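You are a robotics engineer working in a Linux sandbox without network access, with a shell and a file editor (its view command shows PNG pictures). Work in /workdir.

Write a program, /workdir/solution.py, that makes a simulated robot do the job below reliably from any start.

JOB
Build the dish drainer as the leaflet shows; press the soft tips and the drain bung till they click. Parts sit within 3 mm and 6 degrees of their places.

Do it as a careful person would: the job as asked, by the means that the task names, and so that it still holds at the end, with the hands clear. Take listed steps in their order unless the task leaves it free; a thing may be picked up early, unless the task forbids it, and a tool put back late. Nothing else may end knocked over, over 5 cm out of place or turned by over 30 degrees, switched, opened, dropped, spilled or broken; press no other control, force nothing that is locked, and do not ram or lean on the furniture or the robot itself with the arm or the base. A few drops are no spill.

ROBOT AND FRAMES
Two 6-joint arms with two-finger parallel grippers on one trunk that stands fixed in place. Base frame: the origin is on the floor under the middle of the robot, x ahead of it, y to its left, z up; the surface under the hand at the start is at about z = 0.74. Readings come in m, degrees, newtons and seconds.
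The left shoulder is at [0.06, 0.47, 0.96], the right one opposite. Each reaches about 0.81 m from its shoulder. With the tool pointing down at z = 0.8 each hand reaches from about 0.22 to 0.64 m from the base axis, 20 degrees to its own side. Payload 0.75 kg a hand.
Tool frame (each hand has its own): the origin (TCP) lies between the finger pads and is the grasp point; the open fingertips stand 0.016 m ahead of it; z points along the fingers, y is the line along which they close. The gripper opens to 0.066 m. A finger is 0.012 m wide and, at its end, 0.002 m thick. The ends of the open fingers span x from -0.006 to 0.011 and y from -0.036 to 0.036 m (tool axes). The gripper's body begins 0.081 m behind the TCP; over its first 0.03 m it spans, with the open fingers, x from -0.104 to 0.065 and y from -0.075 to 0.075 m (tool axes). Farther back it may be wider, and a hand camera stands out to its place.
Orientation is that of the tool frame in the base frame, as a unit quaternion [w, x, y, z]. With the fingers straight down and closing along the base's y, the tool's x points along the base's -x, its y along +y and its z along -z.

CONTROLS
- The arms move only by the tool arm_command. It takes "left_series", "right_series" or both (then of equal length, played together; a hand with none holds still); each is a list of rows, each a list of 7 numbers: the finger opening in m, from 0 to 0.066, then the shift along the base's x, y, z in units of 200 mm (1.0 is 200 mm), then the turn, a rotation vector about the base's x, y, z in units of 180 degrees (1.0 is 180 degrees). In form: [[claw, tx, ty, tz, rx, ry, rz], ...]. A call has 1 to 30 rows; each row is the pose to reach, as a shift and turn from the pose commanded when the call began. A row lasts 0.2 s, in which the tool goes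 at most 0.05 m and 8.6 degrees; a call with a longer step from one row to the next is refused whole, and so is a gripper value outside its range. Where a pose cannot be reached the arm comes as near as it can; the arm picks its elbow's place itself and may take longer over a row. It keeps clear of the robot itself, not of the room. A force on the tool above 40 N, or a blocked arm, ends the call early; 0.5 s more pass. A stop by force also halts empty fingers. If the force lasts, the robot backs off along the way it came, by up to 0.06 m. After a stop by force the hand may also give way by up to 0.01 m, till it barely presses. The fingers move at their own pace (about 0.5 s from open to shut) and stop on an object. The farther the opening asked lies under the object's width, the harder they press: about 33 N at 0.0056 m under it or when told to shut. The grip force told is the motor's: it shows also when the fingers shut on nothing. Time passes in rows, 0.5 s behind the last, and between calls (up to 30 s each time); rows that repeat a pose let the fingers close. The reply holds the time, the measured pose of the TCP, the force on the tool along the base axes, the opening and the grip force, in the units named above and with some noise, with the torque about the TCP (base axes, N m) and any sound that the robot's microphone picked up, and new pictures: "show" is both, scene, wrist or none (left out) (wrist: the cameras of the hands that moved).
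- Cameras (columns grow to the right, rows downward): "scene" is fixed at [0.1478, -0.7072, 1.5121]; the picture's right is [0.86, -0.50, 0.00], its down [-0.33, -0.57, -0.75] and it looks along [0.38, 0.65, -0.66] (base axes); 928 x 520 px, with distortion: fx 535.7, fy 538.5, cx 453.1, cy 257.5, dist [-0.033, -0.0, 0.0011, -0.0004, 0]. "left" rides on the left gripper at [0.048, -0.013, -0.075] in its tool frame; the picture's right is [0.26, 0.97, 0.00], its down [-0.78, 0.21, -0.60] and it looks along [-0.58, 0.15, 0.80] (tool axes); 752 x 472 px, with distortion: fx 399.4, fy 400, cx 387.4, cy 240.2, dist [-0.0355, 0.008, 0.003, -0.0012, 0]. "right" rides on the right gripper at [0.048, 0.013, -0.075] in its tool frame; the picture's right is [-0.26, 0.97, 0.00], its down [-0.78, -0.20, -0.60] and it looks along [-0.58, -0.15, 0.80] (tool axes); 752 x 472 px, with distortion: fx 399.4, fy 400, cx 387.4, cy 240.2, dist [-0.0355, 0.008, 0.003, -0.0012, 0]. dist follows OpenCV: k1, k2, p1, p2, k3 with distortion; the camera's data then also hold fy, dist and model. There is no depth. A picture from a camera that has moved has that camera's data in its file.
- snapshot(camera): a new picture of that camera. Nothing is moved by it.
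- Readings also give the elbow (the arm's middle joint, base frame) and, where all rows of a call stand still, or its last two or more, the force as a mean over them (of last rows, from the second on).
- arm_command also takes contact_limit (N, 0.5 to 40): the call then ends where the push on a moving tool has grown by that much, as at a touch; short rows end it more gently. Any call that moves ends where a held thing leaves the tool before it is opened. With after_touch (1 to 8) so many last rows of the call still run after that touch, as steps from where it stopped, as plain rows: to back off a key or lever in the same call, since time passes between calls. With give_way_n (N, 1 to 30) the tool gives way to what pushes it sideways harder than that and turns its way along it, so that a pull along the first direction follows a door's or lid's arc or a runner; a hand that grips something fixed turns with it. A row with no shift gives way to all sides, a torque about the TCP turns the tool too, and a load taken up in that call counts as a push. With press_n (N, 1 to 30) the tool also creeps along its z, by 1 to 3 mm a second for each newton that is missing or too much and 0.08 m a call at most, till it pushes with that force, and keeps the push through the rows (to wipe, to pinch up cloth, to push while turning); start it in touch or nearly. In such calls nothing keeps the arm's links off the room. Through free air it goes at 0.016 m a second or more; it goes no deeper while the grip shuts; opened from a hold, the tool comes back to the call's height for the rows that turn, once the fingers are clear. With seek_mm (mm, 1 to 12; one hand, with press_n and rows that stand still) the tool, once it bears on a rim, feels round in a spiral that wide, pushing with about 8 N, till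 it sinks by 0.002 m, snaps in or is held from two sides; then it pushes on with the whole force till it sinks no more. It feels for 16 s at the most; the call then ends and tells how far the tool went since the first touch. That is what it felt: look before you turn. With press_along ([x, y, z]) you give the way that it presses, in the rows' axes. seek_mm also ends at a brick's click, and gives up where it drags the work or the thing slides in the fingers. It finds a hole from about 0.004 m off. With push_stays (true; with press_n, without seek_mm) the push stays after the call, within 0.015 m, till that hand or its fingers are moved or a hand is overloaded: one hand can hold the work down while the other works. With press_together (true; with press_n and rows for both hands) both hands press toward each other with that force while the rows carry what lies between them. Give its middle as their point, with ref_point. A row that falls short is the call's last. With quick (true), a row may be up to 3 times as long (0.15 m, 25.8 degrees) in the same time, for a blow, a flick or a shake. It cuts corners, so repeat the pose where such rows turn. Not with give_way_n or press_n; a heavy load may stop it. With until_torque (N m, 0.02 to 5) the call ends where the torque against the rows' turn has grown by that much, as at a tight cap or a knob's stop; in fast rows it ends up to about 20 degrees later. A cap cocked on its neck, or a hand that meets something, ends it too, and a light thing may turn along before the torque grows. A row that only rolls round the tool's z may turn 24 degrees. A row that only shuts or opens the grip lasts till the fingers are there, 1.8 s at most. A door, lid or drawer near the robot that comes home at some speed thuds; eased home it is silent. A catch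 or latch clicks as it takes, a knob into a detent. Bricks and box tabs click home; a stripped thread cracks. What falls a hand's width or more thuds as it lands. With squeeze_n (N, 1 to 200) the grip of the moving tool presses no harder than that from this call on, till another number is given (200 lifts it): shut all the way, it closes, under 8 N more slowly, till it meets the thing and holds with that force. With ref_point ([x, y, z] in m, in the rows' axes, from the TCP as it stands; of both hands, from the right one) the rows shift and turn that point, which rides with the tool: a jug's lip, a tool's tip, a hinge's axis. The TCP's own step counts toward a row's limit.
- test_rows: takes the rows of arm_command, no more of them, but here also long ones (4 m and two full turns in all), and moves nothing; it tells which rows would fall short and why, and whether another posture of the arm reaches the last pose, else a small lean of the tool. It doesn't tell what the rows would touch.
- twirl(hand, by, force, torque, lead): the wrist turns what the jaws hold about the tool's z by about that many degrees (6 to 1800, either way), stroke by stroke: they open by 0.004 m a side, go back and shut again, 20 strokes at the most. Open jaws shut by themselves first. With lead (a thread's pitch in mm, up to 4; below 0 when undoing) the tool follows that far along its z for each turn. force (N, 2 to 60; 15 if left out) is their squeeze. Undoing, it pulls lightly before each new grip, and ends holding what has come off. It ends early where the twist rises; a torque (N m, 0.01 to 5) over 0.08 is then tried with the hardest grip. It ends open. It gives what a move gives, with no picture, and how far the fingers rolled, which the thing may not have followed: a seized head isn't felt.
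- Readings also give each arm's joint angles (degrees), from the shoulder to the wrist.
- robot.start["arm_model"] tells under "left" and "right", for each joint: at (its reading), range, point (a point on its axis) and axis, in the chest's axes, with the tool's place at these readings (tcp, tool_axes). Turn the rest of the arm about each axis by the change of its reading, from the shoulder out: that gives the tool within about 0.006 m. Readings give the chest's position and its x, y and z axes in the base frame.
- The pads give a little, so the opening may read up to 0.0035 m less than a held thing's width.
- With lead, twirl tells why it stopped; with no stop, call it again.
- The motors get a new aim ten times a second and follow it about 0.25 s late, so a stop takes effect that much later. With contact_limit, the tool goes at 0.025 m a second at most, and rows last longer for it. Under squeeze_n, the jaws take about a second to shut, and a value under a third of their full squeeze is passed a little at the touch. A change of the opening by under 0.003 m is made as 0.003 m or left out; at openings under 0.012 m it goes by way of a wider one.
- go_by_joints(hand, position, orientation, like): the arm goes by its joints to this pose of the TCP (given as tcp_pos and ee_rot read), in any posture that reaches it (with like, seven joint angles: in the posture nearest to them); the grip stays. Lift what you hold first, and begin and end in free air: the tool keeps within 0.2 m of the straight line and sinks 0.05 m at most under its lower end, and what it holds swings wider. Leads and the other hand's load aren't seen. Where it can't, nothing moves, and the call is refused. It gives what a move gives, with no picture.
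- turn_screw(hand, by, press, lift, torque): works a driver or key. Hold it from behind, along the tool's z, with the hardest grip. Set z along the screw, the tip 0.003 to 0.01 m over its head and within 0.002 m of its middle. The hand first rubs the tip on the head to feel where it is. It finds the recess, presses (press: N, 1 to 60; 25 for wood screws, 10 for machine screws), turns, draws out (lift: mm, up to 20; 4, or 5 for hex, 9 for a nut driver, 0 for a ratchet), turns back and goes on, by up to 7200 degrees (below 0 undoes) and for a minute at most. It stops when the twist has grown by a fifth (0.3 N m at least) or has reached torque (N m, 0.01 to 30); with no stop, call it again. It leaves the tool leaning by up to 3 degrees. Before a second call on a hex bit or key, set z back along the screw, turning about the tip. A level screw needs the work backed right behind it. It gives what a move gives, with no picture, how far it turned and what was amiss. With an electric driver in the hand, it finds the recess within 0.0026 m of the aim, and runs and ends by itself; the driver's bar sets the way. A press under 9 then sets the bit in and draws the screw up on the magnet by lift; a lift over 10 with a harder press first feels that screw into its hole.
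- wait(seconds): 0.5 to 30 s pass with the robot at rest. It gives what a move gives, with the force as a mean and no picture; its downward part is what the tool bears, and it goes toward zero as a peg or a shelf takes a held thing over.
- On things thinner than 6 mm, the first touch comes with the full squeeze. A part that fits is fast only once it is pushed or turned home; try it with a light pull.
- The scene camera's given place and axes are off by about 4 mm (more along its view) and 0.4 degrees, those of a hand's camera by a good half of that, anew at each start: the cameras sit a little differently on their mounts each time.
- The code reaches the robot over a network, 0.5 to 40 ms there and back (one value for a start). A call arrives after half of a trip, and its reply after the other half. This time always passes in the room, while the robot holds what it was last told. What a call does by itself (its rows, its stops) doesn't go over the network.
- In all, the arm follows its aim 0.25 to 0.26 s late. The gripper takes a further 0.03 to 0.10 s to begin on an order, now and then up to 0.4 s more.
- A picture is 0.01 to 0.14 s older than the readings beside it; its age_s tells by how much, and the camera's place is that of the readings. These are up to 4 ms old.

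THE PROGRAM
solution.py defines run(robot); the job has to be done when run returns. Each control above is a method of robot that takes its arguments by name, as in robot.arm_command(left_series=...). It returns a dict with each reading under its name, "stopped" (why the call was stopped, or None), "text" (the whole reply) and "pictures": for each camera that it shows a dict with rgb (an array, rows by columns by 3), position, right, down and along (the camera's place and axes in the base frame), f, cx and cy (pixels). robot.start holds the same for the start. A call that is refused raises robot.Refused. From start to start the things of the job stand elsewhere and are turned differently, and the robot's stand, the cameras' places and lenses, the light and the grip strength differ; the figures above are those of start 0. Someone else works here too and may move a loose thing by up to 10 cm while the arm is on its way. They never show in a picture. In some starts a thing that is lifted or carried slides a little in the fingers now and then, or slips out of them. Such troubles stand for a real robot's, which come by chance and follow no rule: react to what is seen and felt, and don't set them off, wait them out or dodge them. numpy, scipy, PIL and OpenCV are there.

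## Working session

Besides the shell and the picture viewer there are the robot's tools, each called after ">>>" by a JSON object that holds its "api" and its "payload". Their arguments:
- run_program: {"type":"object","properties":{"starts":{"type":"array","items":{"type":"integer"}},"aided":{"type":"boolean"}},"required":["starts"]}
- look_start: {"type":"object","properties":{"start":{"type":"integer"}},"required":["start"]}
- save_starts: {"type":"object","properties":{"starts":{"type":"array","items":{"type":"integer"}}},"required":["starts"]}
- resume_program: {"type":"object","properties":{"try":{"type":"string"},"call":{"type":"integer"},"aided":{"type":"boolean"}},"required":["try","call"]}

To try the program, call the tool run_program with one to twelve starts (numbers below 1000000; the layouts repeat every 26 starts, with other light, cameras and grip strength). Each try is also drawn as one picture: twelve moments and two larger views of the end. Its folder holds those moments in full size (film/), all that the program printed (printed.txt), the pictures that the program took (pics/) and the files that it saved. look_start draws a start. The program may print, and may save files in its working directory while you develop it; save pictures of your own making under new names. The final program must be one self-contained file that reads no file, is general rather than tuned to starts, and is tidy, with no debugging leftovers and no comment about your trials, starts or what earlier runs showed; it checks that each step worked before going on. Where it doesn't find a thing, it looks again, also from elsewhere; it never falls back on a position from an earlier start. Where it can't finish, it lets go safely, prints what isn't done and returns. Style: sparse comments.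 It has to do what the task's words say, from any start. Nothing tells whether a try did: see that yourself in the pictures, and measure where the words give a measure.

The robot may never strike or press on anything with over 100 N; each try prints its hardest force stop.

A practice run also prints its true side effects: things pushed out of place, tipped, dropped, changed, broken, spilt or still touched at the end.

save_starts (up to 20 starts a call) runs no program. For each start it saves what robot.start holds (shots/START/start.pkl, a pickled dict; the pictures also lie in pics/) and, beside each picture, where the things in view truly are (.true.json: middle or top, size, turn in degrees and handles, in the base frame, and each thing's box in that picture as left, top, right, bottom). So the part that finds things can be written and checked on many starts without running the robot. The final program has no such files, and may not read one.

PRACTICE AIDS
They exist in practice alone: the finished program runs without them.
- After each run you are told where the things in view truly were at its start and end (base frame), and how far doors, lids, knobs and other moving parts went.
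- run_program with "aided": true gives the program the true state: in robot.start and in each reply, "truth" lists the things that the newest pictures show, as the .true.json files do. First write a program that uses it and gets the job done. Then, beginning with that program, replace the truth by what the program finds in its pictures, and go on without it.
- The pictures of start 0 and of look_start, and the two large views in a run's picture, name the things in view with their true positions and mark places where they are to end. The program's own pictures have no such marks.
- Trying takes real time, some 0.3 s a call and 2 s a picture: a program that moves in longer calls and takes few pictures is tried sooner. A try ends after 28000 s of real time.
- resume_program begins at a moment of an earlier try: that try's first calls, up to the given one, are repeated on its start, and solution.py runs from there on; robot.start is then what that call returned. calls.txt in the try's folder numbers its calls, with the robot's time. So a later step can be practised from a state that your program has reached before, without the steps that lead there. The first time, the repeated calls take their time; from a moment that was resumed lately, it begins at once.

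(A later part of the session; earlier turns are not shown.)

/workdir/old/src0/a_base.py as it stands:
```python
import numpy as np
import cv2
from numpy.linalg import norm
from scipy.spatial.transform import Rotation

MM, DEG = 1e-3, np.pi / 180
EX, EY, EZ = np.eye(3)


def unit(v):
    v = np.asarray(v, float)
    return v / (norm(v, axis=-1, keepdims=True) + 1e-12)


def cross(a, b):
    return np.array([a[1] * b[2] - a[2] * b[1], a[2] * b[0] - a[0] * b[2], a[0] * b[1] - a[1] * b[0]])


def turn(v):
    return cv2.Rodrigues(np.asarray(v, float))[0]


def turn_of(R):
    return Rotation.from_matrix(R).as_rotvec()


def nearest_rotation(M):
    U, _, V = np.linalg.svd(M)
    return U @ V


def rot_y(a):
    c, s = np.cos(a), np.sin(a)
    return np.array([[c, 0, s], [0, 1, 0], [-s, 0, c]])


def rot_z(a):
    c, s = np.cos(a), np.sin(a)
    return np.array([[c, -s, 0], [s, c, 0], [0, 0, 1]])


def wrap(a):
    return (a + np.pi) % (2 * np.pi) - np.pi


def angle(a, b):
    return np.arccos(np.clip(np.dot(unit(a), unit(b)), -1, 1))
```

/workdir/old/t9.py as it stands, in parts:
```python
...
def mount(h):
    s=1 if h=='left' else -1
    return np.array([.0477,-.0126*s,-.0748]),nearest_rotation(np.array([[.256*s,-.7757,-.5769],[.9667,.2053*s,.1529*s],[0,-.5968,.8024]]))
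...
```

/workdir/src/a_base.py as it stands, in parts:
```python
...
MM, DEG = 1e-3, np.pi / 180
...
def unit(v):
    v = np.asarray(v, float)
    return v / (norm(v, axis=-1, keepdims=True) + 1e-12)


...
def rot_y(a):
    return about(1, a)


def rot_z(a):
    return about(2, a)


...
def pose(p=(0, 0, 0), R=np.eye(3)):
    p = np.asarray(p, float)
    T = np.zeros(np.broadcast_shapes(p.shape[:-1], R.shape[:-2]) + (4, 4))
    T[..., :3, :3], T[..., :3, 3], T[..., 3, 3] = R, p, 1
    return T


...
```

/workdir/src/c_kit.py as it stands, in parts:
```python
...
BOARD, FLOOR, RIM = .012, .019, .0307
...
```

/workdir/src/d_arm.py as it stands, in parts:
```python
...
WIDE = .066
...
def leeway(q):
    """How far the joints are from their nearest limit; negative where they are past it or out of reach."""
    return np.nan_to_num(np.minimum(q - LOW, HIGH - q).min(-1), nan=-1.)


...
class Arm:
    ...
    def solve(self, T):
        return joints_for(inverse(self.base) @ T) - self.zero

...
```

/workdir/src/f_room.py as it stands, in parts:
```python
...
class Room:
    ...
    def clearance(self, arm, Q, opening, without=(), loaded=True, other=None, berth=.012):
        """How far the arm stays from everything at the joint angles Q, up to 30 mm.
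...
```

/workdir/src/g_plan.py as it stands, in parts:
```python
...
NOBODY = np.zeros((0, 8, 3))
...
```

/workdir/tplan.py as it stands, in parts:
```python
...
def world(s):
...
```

```bash
cd /workdir && cat runs/011_start0/log.txt; cat > t.py <<'E'
from tplan import *
R,P=world(0); R.wary=True; arm=R.arms[0]
for (x,y),distance,bearing,tilt,roll in (((0, 0), .36, -45, 0, 0), ((0, .03), .3, -10, 20, 40), ((0, 0), .28, -80, 25, -50), ((0, -.03), .31, -50, 45, 70),((0, 0), .27, -45, 30, 0), ((-.03, .1), .33, -20, 10, -30), ((-.03, 0), .4, -60, 10, 20)):
    Rm = rot_z(bearing * arm.side * DEG) @ rot_y(np.pi - tilt * DEG) @ rot_z(roll * arm.side * DEG)
    sight = arm.mount[:3, 3] + arm.mount[:3, :3] @ unit([0, -.15, 1]) * distance
    H=pose((x, y * arm.side, FLOOR) - Rm @ sight, Rm); q = arm.solve(H); print(H[:3,3],q/DEG,leeway(q)/DEG,R.clearance(arm,q[None],WIDE,other=NOBODY) if leeway(q)>0 else '')
E
python3 t.py
```

```text
1 1|   travel left 1 1.0 [  5. -25. 115.   0.  80.   0.]
3 5|   travel right 1 0.5 [ -5. -25. 115.   0.  80.   0.]
5 11|   travel left 1 1.0 [-47.62  45.6   29.52   0.   105.02  -2.38]
6 15|   look left doubt 41.5 share 0.92 support 482 [6.32 7.23 5.59 0.58 2.46 2.21]
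6 15|   travel left 1 1.0 [-39.51  14.76  80.88  -2.3   73.1   43.95]
7 18|   look left doubt 4.4 share 0.91 support 473 [ 1.84 -0.89 -0.89 -0.16  0.16  0.02]
[-0.1   0.06  0.26] [-48.17  45.05  31.13   0.   103.82  -3.17] 4.183501425166838 [0.03]
[-0.13  0.09  0.17] [-53.62  23.14  89.59  17.02  53.74 -12.11] 38.73731431450066 [-0.01]
[-0.09  0.09  0.16] [-39.11  27.24  85.99 -21.37  49.39   2.42] 34.38851636305645 [0.01]
[-0.05  0.16  0.12] [-31.83  22.29 113.06 -85.08  12.79 168.03] -2.2138998010907014 
[-0.12  0.09  0.12] [-47.66  23.11 103.     3.28  23.95  -5.31] 8.954753026653595 [-0.02]
[-0.16  0.07  0.22] [-54.64  24.71  75.28   5.96  71.85 -66.09] 36.15480007961087 [-0.01]
[-0.11  0.17  0.27] [-38.6   15.03  80.5   -3.76  75.18  42.06] 32.820414379202006 [0.02]
```

```bash
cd /workdir && ls && wc -l src/* && cat mk.sh && cat src/a_base.py src/b_cam.py
```

```text
G.pkl
__pycache__
cat.py
dev.py
extra.json
hull.npy
mk.sh
old
pfit.py
pics
runs
shots
solution.py
src
start0
t.py
tplan.py
v
  211 src/a_base.py
  275 src/b_cam.py
  120 src/c_kit.py
  274 src/d_arm.py
  299 src/e_shape.py
   97 src/f_room.py
  141 src/g_plan.py
  276 src/h_look.py
  156 src/i_hands.py
   77 src/j_job.py
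   32 src/x_dev.py
    7 src/y_run.py
 1965 total
#!/bin/bash
cd /workdir; (echo 'import os; os.environ["OMP_NUM_THREADS"]=os.environ["OPENBLAS_NUM_THREADS"]="1"'; cat src/[a-w]_*.py src/x_dev.py ${@:-src/y_run.py}) > solution.py; python3 -m py_compile solution.py
"""Builds the dish drainer. Places are in the kit's frame: the origin lies on the table under the tray's middle."""
import copy
import functools

import cv2
import numpy as np
from numpy.linalg import norm
from scipy.sparse.csgraph import dijkstra
from scipy.spatial import cKDTree
from scipy.spatial.transform import Rotation

MM, DEG = 1e-3, np.pi / 180
EX, EY, EZ = np.eye(3)


def note(*words): pass  #D
def record(*things): pass  #D
UNITS = np.repeat([1e3, 1 / DEG], 3)  #D
class Trouble(Exception):
    """A step did not work out."""


class Dropped(Trouble):
    """The fingers have lost their part."""


# ---------------------------------------------------------------- geometry (poses are 4 x 4 matrices)

def unit(v):
    v = np.asarray(v, float)
    return v / (norm(v, axis=-1, keepdims=True) + 1e-12)


def angle(a, b):
    return np.arccos(np.clip((unit(a) * unit(b)).sum(-1), -1, 1))


def wrap(a):
    return (a + np.pi) % (2 * np.pi) - np.pi


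def about(axis, a):
    a = np.asarray(a, float)
    i, j = (axis + 1) % 3, (axis + 2) % 3
    R = np.zeros(a.shape + (3, 3))
    R[..., axis, axis] = 1
    R[..., i, i] = R[..., j, j] = np.cos(a)
    R[..., j, i] = np.sin(a)
    R[..., i, j] = -R[..., j, i]
    return R


def rot_x(a):
    return about(0, a)


def rot_y(a):
    return about(1, a)


def rot_z(a):
    return about(2, a)


def turn(v):
    return cv2.Rodrigues(np.asarray(v, float))[0]


def turn_of(R):
    return Rotation.from_matrix(R).as_rotvec()


def nearest_rotation(M):
    U, _, V = np.linalg.svd(M)
    return U @ V


def axes(z, y):
    """Rotation with this z axis and a y axis as near as can be to the given one."""
    z = unit(z)
    x = unit(np.cross(y, z))
    return np.stack(np.broadcast_arrays(x, np.cross(z, x), z), -1)


def pose(p=(0, 0, 0), R=np.eye(3)):
    p = np.asarray(p, float)
    T = np.zeros(np.broadcast_shapes(p.shape[:-1], R.shape[:-2]) + (4, 4))
    T[..., :3, :3], T[..., :3, 3], T[..., 3, 3] = R, p, 1
    return T


def inverse(T):
    R = np.swapaxes(T[..., :3, :3], -1, -2)
    return pose(-(R @ T[..., :3, 3:])[..., 0], R)


def moved(T, P):
    """The points P carried by the pose or poses T."""
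    P = np.asarray(P, float)
    if P.ndim == 1:
        return T[..., :3, :3] @ P + T[..., :3, 3]
    return P @ np.swapaxes(T[..., :3, :3], -1, -2) + T[..., None, :3, 3]


def offset(A, B):
    """Shift and turn that take pose B to pose A."""
    return np.r_[A[:3, 3] - B[:3, 3], turn_of(A[:3, :3] @ B[:3, :3].T)]


def nudged(T, x):
    return pose(T[:3, 3] + x[:3], turn(x[3:]) @ T[:3, :3])


def raised(T, height):
    return pose(np.multiply.outer(height, EZ)) @ T


def backed(T, way):
    return T @ pose(np.multiply.outer(way, -EZ))


def spread(shift, turning):
    """Information matrix of a pose that is known to so many metres and radians."""
    return np.diag(1 / np.r_[np.broadcast_to(shift, 3), np.broadcast_to(turning, 3)] ** 2.)


def softened(info, doubt):
    """The information that is left when a pose has this further doubt, itself given as information."""
    return np.linalg.inv(np.linalg.inv(info + np.eye(6)) + np.linalg.inv(doubt))


def taken_at(info, point):
    """Information that holds for a turn about this point, for a turn about the origin instead."""
    A = np.eye(6)
    A[:3, 3:] = np.cross(np.eye(3), point).T
    return A.T @ info @ A


def grid(*values):
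    return [a.ravel() for a in np.meshgrid(*values, indexing='ij')]


def disc(radius, step):
    x, y = grid(*[np.arange(-int(radius / step), int(radius / step) + 1) * step] * 2)
    return np.c_[x, y, 0 * x][np.hypot(x, y) <= radius]


# Things take up room as balls (x, y, z, radius) or as convex solids with eight corners.

def balls(P, r):
    P = np.reshape(P, (-1, 3))
    return np.c_[P, np.full(len(P), r)]


def chain(P, r, step):
    """Balls along a line through the points P."""
    P = np.asarray(P, float)
    along = np.r_[0, np.cumsum(norm(np.diff(P, axis=0), axis=1))]
    at = np.linspace(0, along[-1], int(along[-1] / step) + 2)
    return balls(np.array([np.interp(at, along, c) for c in P.T]).T, r)


def carried(T, B):
    return np.c_[moved(T, B[:, :3]), B[:, 3]]


def corners(low, high):
    return np.array([[x, y, z] for x in (low[0], high[0]) for y in (low[1], high[1]) for z in (low[2], high[2])], float)


def wedge(a, b):
    """The solid between two rectangles, each given as x from, x to, y from, y to and z in mm."""
    return np.array([(r[i], r[j], r[4]) for i in (0, 1) for j in (2, 3) for r in (a, b)]) * MM


def faces(solids):
    """Outward normals and offsets of the solids' faces."""
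    a, b, c = (solids[:, list(k)] for k in ((0, 4, 0, 2, 0, 1), (1, 5, 1, 3, 2, 3), (2, 6, 4, 6, 4, 5)))
    n = unit(np.cross(b - a, c - a))
    n *= np.sign((n * (a - solids.mean(1, keepdims=True))).sum(2, keepdims=True))
    return n.astype(np.float32), -(n * a).sum(2, keepdims=True).astype(np.float32)


def skin(solids, step):
    """Points along the solids' edges."""
    first, second = np.array([(i, i + bit) for bit in (1, 2, 4) for i in range(8) if not i & bit]).T
    a, way = solids[:, first].reshape(-1, 3), (solids[:, second] - solids[:, first]).reshape(-1, 3)
    count = (norm(way, axis=1) / step).astype(int)
    edge, k = np.nonzero(np.arange(count.max(initial=0)) < count[:, None])
    return np.vstack([solids.reshape(-1, 3), a[edge] + way[edge] * ((k + 1) / (count[edge] + 1))[:, None]])


def gap(solids, P):
    """How far each point is at least from all the solids."""
    flat = np.ascontiguousarray(P.reshape(-1, 3).T, np.float32)
    least = np.full(flat.shape[1], 9, np.float32)
    for n, d in zip(*faces(solids)):
        least = np.minimum(least, (n @ flat + d).max(0))
    return least.reshape(P.shape[:-1])


def struck(solids, eye, rays, grow=0.):
    """For each ray, at how many times its length it first meets a solid; 9 if it meets none."""
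    first = np.full(len(rays), 9, np.float32)
    rays = np.ascontiguousarray(rays.T, np.float32)
    for n, d in zip(*faces(solids)):
        slope = n @ rays + 1e-9
        t = (grow - n @ eye.astype(np.float32)[:, None] - d) / slope
        enter, leave = np.where(slope < 0, t, -9).max(0), np.where(slope < 0, 9, t).min(0)
        first = np.where((enter < leave) & (enter > 0), np.minimum(first, enter), first)
    return first


# ---------------------------------------------------------------- pictures and edge fitting

GREY, WHITE, YELLOW, TEAL, ORANGE, LIT, ANY, SLITS = range(8)
MIXES = [(.34, .4, .26), (0, .2, .8), (.8, .5, -1.3), (-1, .6, .4), (1, -.8, -.2)]
BLEED = np.array([0, 0, 0, .5, .3, 0, 0])  # pixels by which a pale ground eats into a strong colour


class Picture:
    """A picture with its lens, its camera's pose T (right, down, along) and the depth of what hides the view."""

    def __init__(self, data):
        self.rgb = np.asarray(data['rgb'])
        self.h, self.w = self.rgb.shape[:2]
        self.f = np.array([data['f'], data.get('fy', data['f'])], float)
        self.c = np.array([data['cx'], data['cy']], float)
        self.dist = np.array(data.get('dist', np.zeros(5)), float)
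        self.T = pose(data['position'], nearest_rotation(np.array([data['right'], data['down'], data['along']], float).T))
        self.front = self.covered = np.full((self.h // 2 + 1, self.w // 2 + 1), 9, np.float32)
        self.layers = {}

    @property
    def eye(self):
        return self.T[:3, 3]

    def layer(self, kind):
        """Log brightness or a log colour ratio, so that contrast does not depend on the light."""
        if not self.layers:
            self.layers['log'] = np.log(cv2.GaussianBlur(self.rgb.astype(np.float32), (0, 0), .7) + 10)
        if kind == LIT and kind not in self.layers:
            grey = np.exp(self.layer(GREY))
            self.layers[kind] = np.clip(grey / np.percentile(grey[::4, ::4], 80), .4, .75).astype(np.float32) * 2
        if kind == SLITS and kind not in self.layers:
            dark = cv2.morphologyEx(self.layer(GREY), cv2.MORPH_BLACKHAT, np.ones((7, 7), np.uint8))
            self.layers[kind] = cv2.blur(dark, (7, 7))
        if kind == ANY and kind not in self.layers:
            self.layers[kind] = np.dstack([self.layer(GREY), self.layer(YELLOW)])
        if kind not in self.layers:
            self.layers[kind] = cv2.transform(self.layers['log'], np.array([MIXES[kind]], np.float32))
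        return self.layers[kind]

    def lens(self, X):
        z = np.maximum(X[..., 2], 1e-3)
        x, y = X[..., 0] / z, X[..., 1] / z
        k1, k2, p1, p2, k3 = self.dist
        r2 = np.minimum(x * x + y * y, 2.5)
        g = 1 + r2 * (k1 + r2 * (k2 + r2 * k3))
        xc, yc = np.clip(x, -1.6, 1.6), np.clip(y, -1.6, 1.6)
        u = x * g + 2 * p1 * xc * yc + p2 * (r2 + 2 * xc * xc)
        v = y * g + 2 * p2 * xc * yc + p1 * (r2 + 2 * yc * yc)
        return np.stack([u, v], -1) * self.f + self.c

    def local(self, P):
        return (np.asarray(P) - self.eye) @ self.T[:3, :3]

    def project(self, P):
        return self.lens(self.local(P))

    def ray(self, uv):
        uv = np.asarray(uv, float)
        n = cv2.undistortPoints(((uv - self.c) / self.f).reshape(-1, 1, 2), np.eye(3), self.dist).reshape(uv.shape)
        return unit(np.concatenate([n, np.ones(uv.shape[:-1] + (1,))], -1) @ self.T[:3, :3].T)

    def on_plane(self, uv, z):
        d = self.ray(uv)
        return self.eye + d * ((z - self.eye[2]) / np.minimum(d[..., 2], -1e-3))[..., None]

    def open_at(self, uv, depth, border=3):
        ok = (depth > .015) & (uv >= border).all(-1) & (uv < np.array([self.w, self.h]) - 1 - border).all(-1)
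        ij = np.where(ok[..., None], uv / 2 + .5, 0).astype(int)
        return ok & (self.front[ij[..., 1], ij[..., 0]] > depth)

    def shows(self, P, border=3):
        X = self.local(P)
        return self.open_at(self.lens(X), X[..., 2], border)

    def sample(self, image, uv):
        flat = uv.astype(np.float32).reshape(-1, uv.shape[-2], 2)
        out = [cv2.remap(image, b, None, cv2.INTER_LINEAR, borderMode=cv2.BORDER_REPLICATE)
               for b in np.array_split(flat, len(flat) // 30000 + 1)]
        return np.concatenate(out).reshape(uv.shape[:-1] + image.shape[2:])

    def cover(self, solids):
        """These solids hide what lies behind them for good."""
        rays = self.ray(np.stack(np.meshgrid(np.arange(0, self.w + 4, 4), np.arange(0, self.h + 4, 4)), -1) + 1.)
        seen = [C for C in solids if (self.local(C)[:, 2] > .02).any()]
        depth = struck(np.array(seen), self.eye, (rays / (rays @ self.T[:3, 2:3])).reshape(-1, 3), .0012).reshape(rays.shape[:2])
        self.front = self.covered = depth.repeat(2, 0).repeat(2, 1)[:self.h // 2 + 1, :self.w // 2 + 1]

    def hide(self, B):
        """These balls hide what lies behind them until the next call."""
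        X = self.local(B[:, :3])
        uv = self.lens(X)
        size = B[:, 3] * self.f[0] * norm(X, axis=1) / np.maximum(X[:, 2], .02) ** 2 + 1.5
        near = (X[:, 2] > .02) & (np.abs(uv - self.c) < self.c + 30 + size[:, None]).all(1)
        front = np.full_like(self.covered, 9)
        for (u, v), r, depth in sorted(zip(uv[near].tolist(), size[near].tolist(), X[near, 2].tolist()), key=lambda b: -b[2]):
            cv2.circle(front, (round(u * 4), round(v * 4)), round(r * 4), depth + .002, -1, shift=3)
        self.front = np.minimum(front, self.covered)

    def seen_from(self, T):
        """The same picture, placed in the frame T."""
        twin = copy.copy(self)
        twin.T = inverse(T) @ self.T
        return twin


# An edge set has one row for each point: place (3), tangent (3), outward (3), layer, sign, weight, length.
# The sign is +1 where the layer grows outward, -1 where it falls and 0 where it may do either.

def edges(P, T, O, kind, sign, weight, length):
    P = np.atleast_2d(P)
    E = np.empty((len(P), 13))
    E[:, :3], E[:, 3:6], E[:, 6:9] = P, T, O
    E[:, 9], E[:, 10], E[:, 11], E[:, 12] = kind, sign, weight, length
    return E


def line(a, b, outward, kind, sign, weight=1., step=.004):
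    a, b = np.asarray(a, float), np.asarray(b, float)
    n = max(2, int(norm(b - a) / step))
    return edges(a + (b - a) * ((np.arange(n) + .5) / n)[:, None], unit(b - a), outward, kind, sign, weight, norm(b - a) / n)


def rings(C, r, kind, sign, weight=1., n=16):
    """Level circles about one or more middles."""
    a = np.tile((np.arange(n) + .5) * 2 * np.pi / n, len(np.atleast_2d(C)))
    O = np.c_[np.cos(a), np.sin(a), 0 * a]
    return edges(np.repeat(np.atleast_2d(C), n, 0) + O * r, np.c_[-O[:, 1], O[:, 0], 0 * a], O, kind, sign, weight, 2 * np.pi * r / n)


def rod(P, T, r, eye, kind, sign, weight, length):
    """Both outlines of a round rod that runs through the points P along T."""
    D = eye - P
    D = D - T * (D * T).sum(-1, keepdims=True)
    s = np.minimum(r / norm(D, axis=1), .9)[:, None]
    D = unit(D)
    side = np.cross(T, D) * np.sqrt(1 - s * s)
    return np.vstack([edges(P + o * r, T, o, kind, sign, weight, length) for o in (D * s + side, D * s - side)])


def facing(E, eye):
    """How squarely the outward side of each edge point faces the eye."""
    return (E[:, 6:9] * unit(eye - E[:, :3])).sum(1)


def placed(E, T):
    E = E.copy()
    E[:, :9] = (E[:, :9].reshape(-1, 3) @ T[:3, :3].T).reshape(-1, 9)
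    E[:, :3] += T[:3, 3]
    return E


def in_picture(pic, E):
    """Pixel, outward normal and weight of each edge point."""
    uv, along, out = pic.project(np.stack([E[:, :3], E[:, :3] + E[:, 3:6] * 1e-4, E[:, :3] + E[:, 6:9] * 1e-4]))
    t = (along - uv) * 1e4
    size = norm(t, axis=1) + 1e-9
    n = np.c_[t[:, 1], -t[:, 0]] / size[:, None]
    n *= np.where((n * (out - uv)).sum(1) < 0, -1, 1)[:, None]
    return uv, n, E[:, 11] * np.minimum(1, size * E[:, 12] / 5)


def match(pic, E, reach, floor=.012):
    """For each edge point the nearest strong edge of its sign: pixel, normal, weight (0 if none), full weight."""
    uv, n, w = in_picture(pic, E)
    steps = np.arange(-reach - 1, reach + 1.01, .5)
    t = np.c_[-n[:, 1], n[:, 0]]
    at = uv[:, None, None] + n[:, None, None] * steps[:, None] + t[:, None, None] * np.array([-1., 0, 1])[:, None, None]
    g = np.zeros((len(E), len(steps) - 2))
    for kind in np.unique(E[:, 9]):
        own = E[:, 9] == kind
        profile = pic.sample(pic.layer(int(kind)), at[own]).mean(1)
        rise = profile[:, 2:] - profile[:, :-2]
        g[own] = norm(rise, axis=2) if kind == ANY else rise
    g = np.where(E[:, 10:11] == 0, np.abs(g), g * E[:, 10:11])
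    mid, s = g[:, 1:-1], steps[2:-2]
    peak = (mid >= g[:, :-2]) & (mid > g[:, 2:]) & (mid > floor)
    score = np.where(peak, np.sqrt(np.abs(mid)) * np.exp(-.5 * (s / (.6 * reach)) ** 2), 0)
    rows, k = np.arange(len(E)), score.argmax(1)
    a, b, c = g[rows, k], g[rows, k + 1], g[rows, k + 2]
    d = s[k] + .25 * (a - c) / np.minimum(a - 2 * b + c, -1e-9) * peak[rows, k]
    found = uv + n * (d - E[:, 10] * BLEED[E[:, 9].astype(int)])[:, None]
    good = peak[rows, k] * pic.open_at(found, pic.local(E[:, :3])[:, 2], 1) * np.clip(b / (4 * floor), 0, 1)
    return found, n, w * good, w


def seen_edges(pic, shape, T):
    E = placed(shape(moved(inverse(T), pic.eye)), T)
    return E[pic.shows(E[:, :3])]


class Fit:
    """Pose T of a shape, fitted to the edges in some pictures. The guess counts with the information prior."""

    def __init__(self, pics, shape, guess, prior, reaches=(8, 5, 3, 2), start=None, floor=.012):
        T = guess if start is None else start
        self.info, self.share, self.support, self.missed = np.zeros((6, 6)), 0., 0., 0.
        for reach in reaches:
            sets = [(pic, seen_edges(pic, shape, T)) for pic in pics]
            found = [(pic, moved(inverse(T), E[:, :3])) + match(pic, E, reach, floor) for pic, E in sets if len(E)]
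            if not found:
                break
            for _ in range(3):
                H, g, hit, total = np.zeros((6, 6)), np.zeros(6), 0., 1e-9
                for pic, local, uv, n, w, full in found:
                    P = moved(T, local)
                    at = pic.project(P + np.eye(4, 3, -1)[:, None] * 1e-5)
                    r = ((uv - at[0]) * n).sum(1)
                    S = ((at[1:] - at[0]) * n).sum(2).T * 1e5
                    J = np.c_[S, np.cross(P - T[:3, 3], S)]
                    k = w / (1 + (r / (.25 * reach)) ** 2)
                    H += J.T @ (J * k[:, None])
                    g += J.T @ (k * r)
                    hit += (w * (np.abs(r) < 1.2)).sum()
                    total += full.sum()
                T = nudged(T, np.linalg.solve(H + prior, g - prior @ offset(T, guess)))
            self.info, self.support, self.share, self.missed = H, hit, hit / total, total - hit
        self.T, self.off = T, offset(T, guess)
        self.cov = np.linalg.inv(self.info + prior)


def fit_camera(pic, E, prior, reaches, start=None, floor=.012):
    """Fits the camera's pose to edges whose places are known; the picture is left as it was."""
    T = pic.T
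    own = placed(E, inverse(T))
    fit = Fit([pic], lambda eye: own, T, prior, reaches, None if start is None else T @ inverse(start) @ T, floor)
    fit.T = T @ inverse(fit.T) @ T
    return fit


def slopes(pic, kind, blur=1.6):
    """Gradient of a layer, with strong and weak edges made much alike."""
    if ('slope', kind, blur) not in pic.layers:
        soft = cv2.GaussianBlur(pic.layer(kind), (0, 0), blur)
        gx, gy = cv2.Sobel(soft, -1, 1, 0, scale=1 / 8), cv2.Sobel(soft, -1, 0, 1, scale=1 / 8)
        if kind == ANY:
            second = np.less(*np.dsplit(gx * gx + gy * gy, 2))[..., 0]
            gx, gy = np.where(second, gx[..., 1], gx[..., 0]), np.where(second, gy[..., 1], gy[..., 0])
        size = np.sqrt((.032 / blur) ** 2 + gx * gx + gy * gy)
        pic.layers['slope', kind, blur] = np.dstack([gx / size, gy / size])
    return pic.layers['slope', kind, blur]


def thinned(w, count):
    """About so many indices, drawn evenly by the weights w."""
    return np.nonzero(np.diff(np.floor(np.cumsum(np.r_[0, w]) * min(1., count / (w.sum() + 1e-9)))))[0]


def search_picture(pic, E, span, rolls=(0.,), keep=1, step=3):
    """Best shifts (pixels) and rolls about the picture's middle for laying the edge set on the picture."""
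    uv, n, w = in_picture(pic, E)
    pick = thinned(w, 350)
    if len(pick) < 8:
        return []
    uv, n, E = uv[pick], n[pick], E[pick]
    du, dv = grid(*[np.arange(-span, span + 1, step)] * 2)
    pad, free = span + 60, cv2.resize(cv2.erode(pic.front, None), (pic.w, pic.h))[..., None] > .2
    scores = np.zeros((len(rolls), len(du)))
    for kind in np.unique(E[:, 9]):
        G = np.pad(slopes(pic, int(kind)) * free, ((pad, pad), (pad, pad), (0, 0)))
        own = E[:, 9] == kind
        for i, roll in enumerate(rolls):
            M = rot_z(roll)[:2, :2]
            at = np.round((uv[own] - pic.c) @ M.T + pic.c).astype(int) + pad
            dot = (G[at[:, 1:] + dv, at[:, :1] + du] * (n[own] @ M.T)[:, None]).sum(2)
            dot = np.maximum(np.where(E[own, 10:11] == 0, np.abs(dot), dot * E[own, 10:11]), 0)
            scores[i] += (dot * dot * dot).sum(0)
    out = []
    for _ in range(keep):
        i, k = np.unravel_index(scores.argmax(), scores.shape)
        out.append((np.array([du[k], dv[k]], float), rolls[i]))
        scores[:, np.hypot(du - du[k], dv - dv[k]) < 3 * step] = 0
    return out
```

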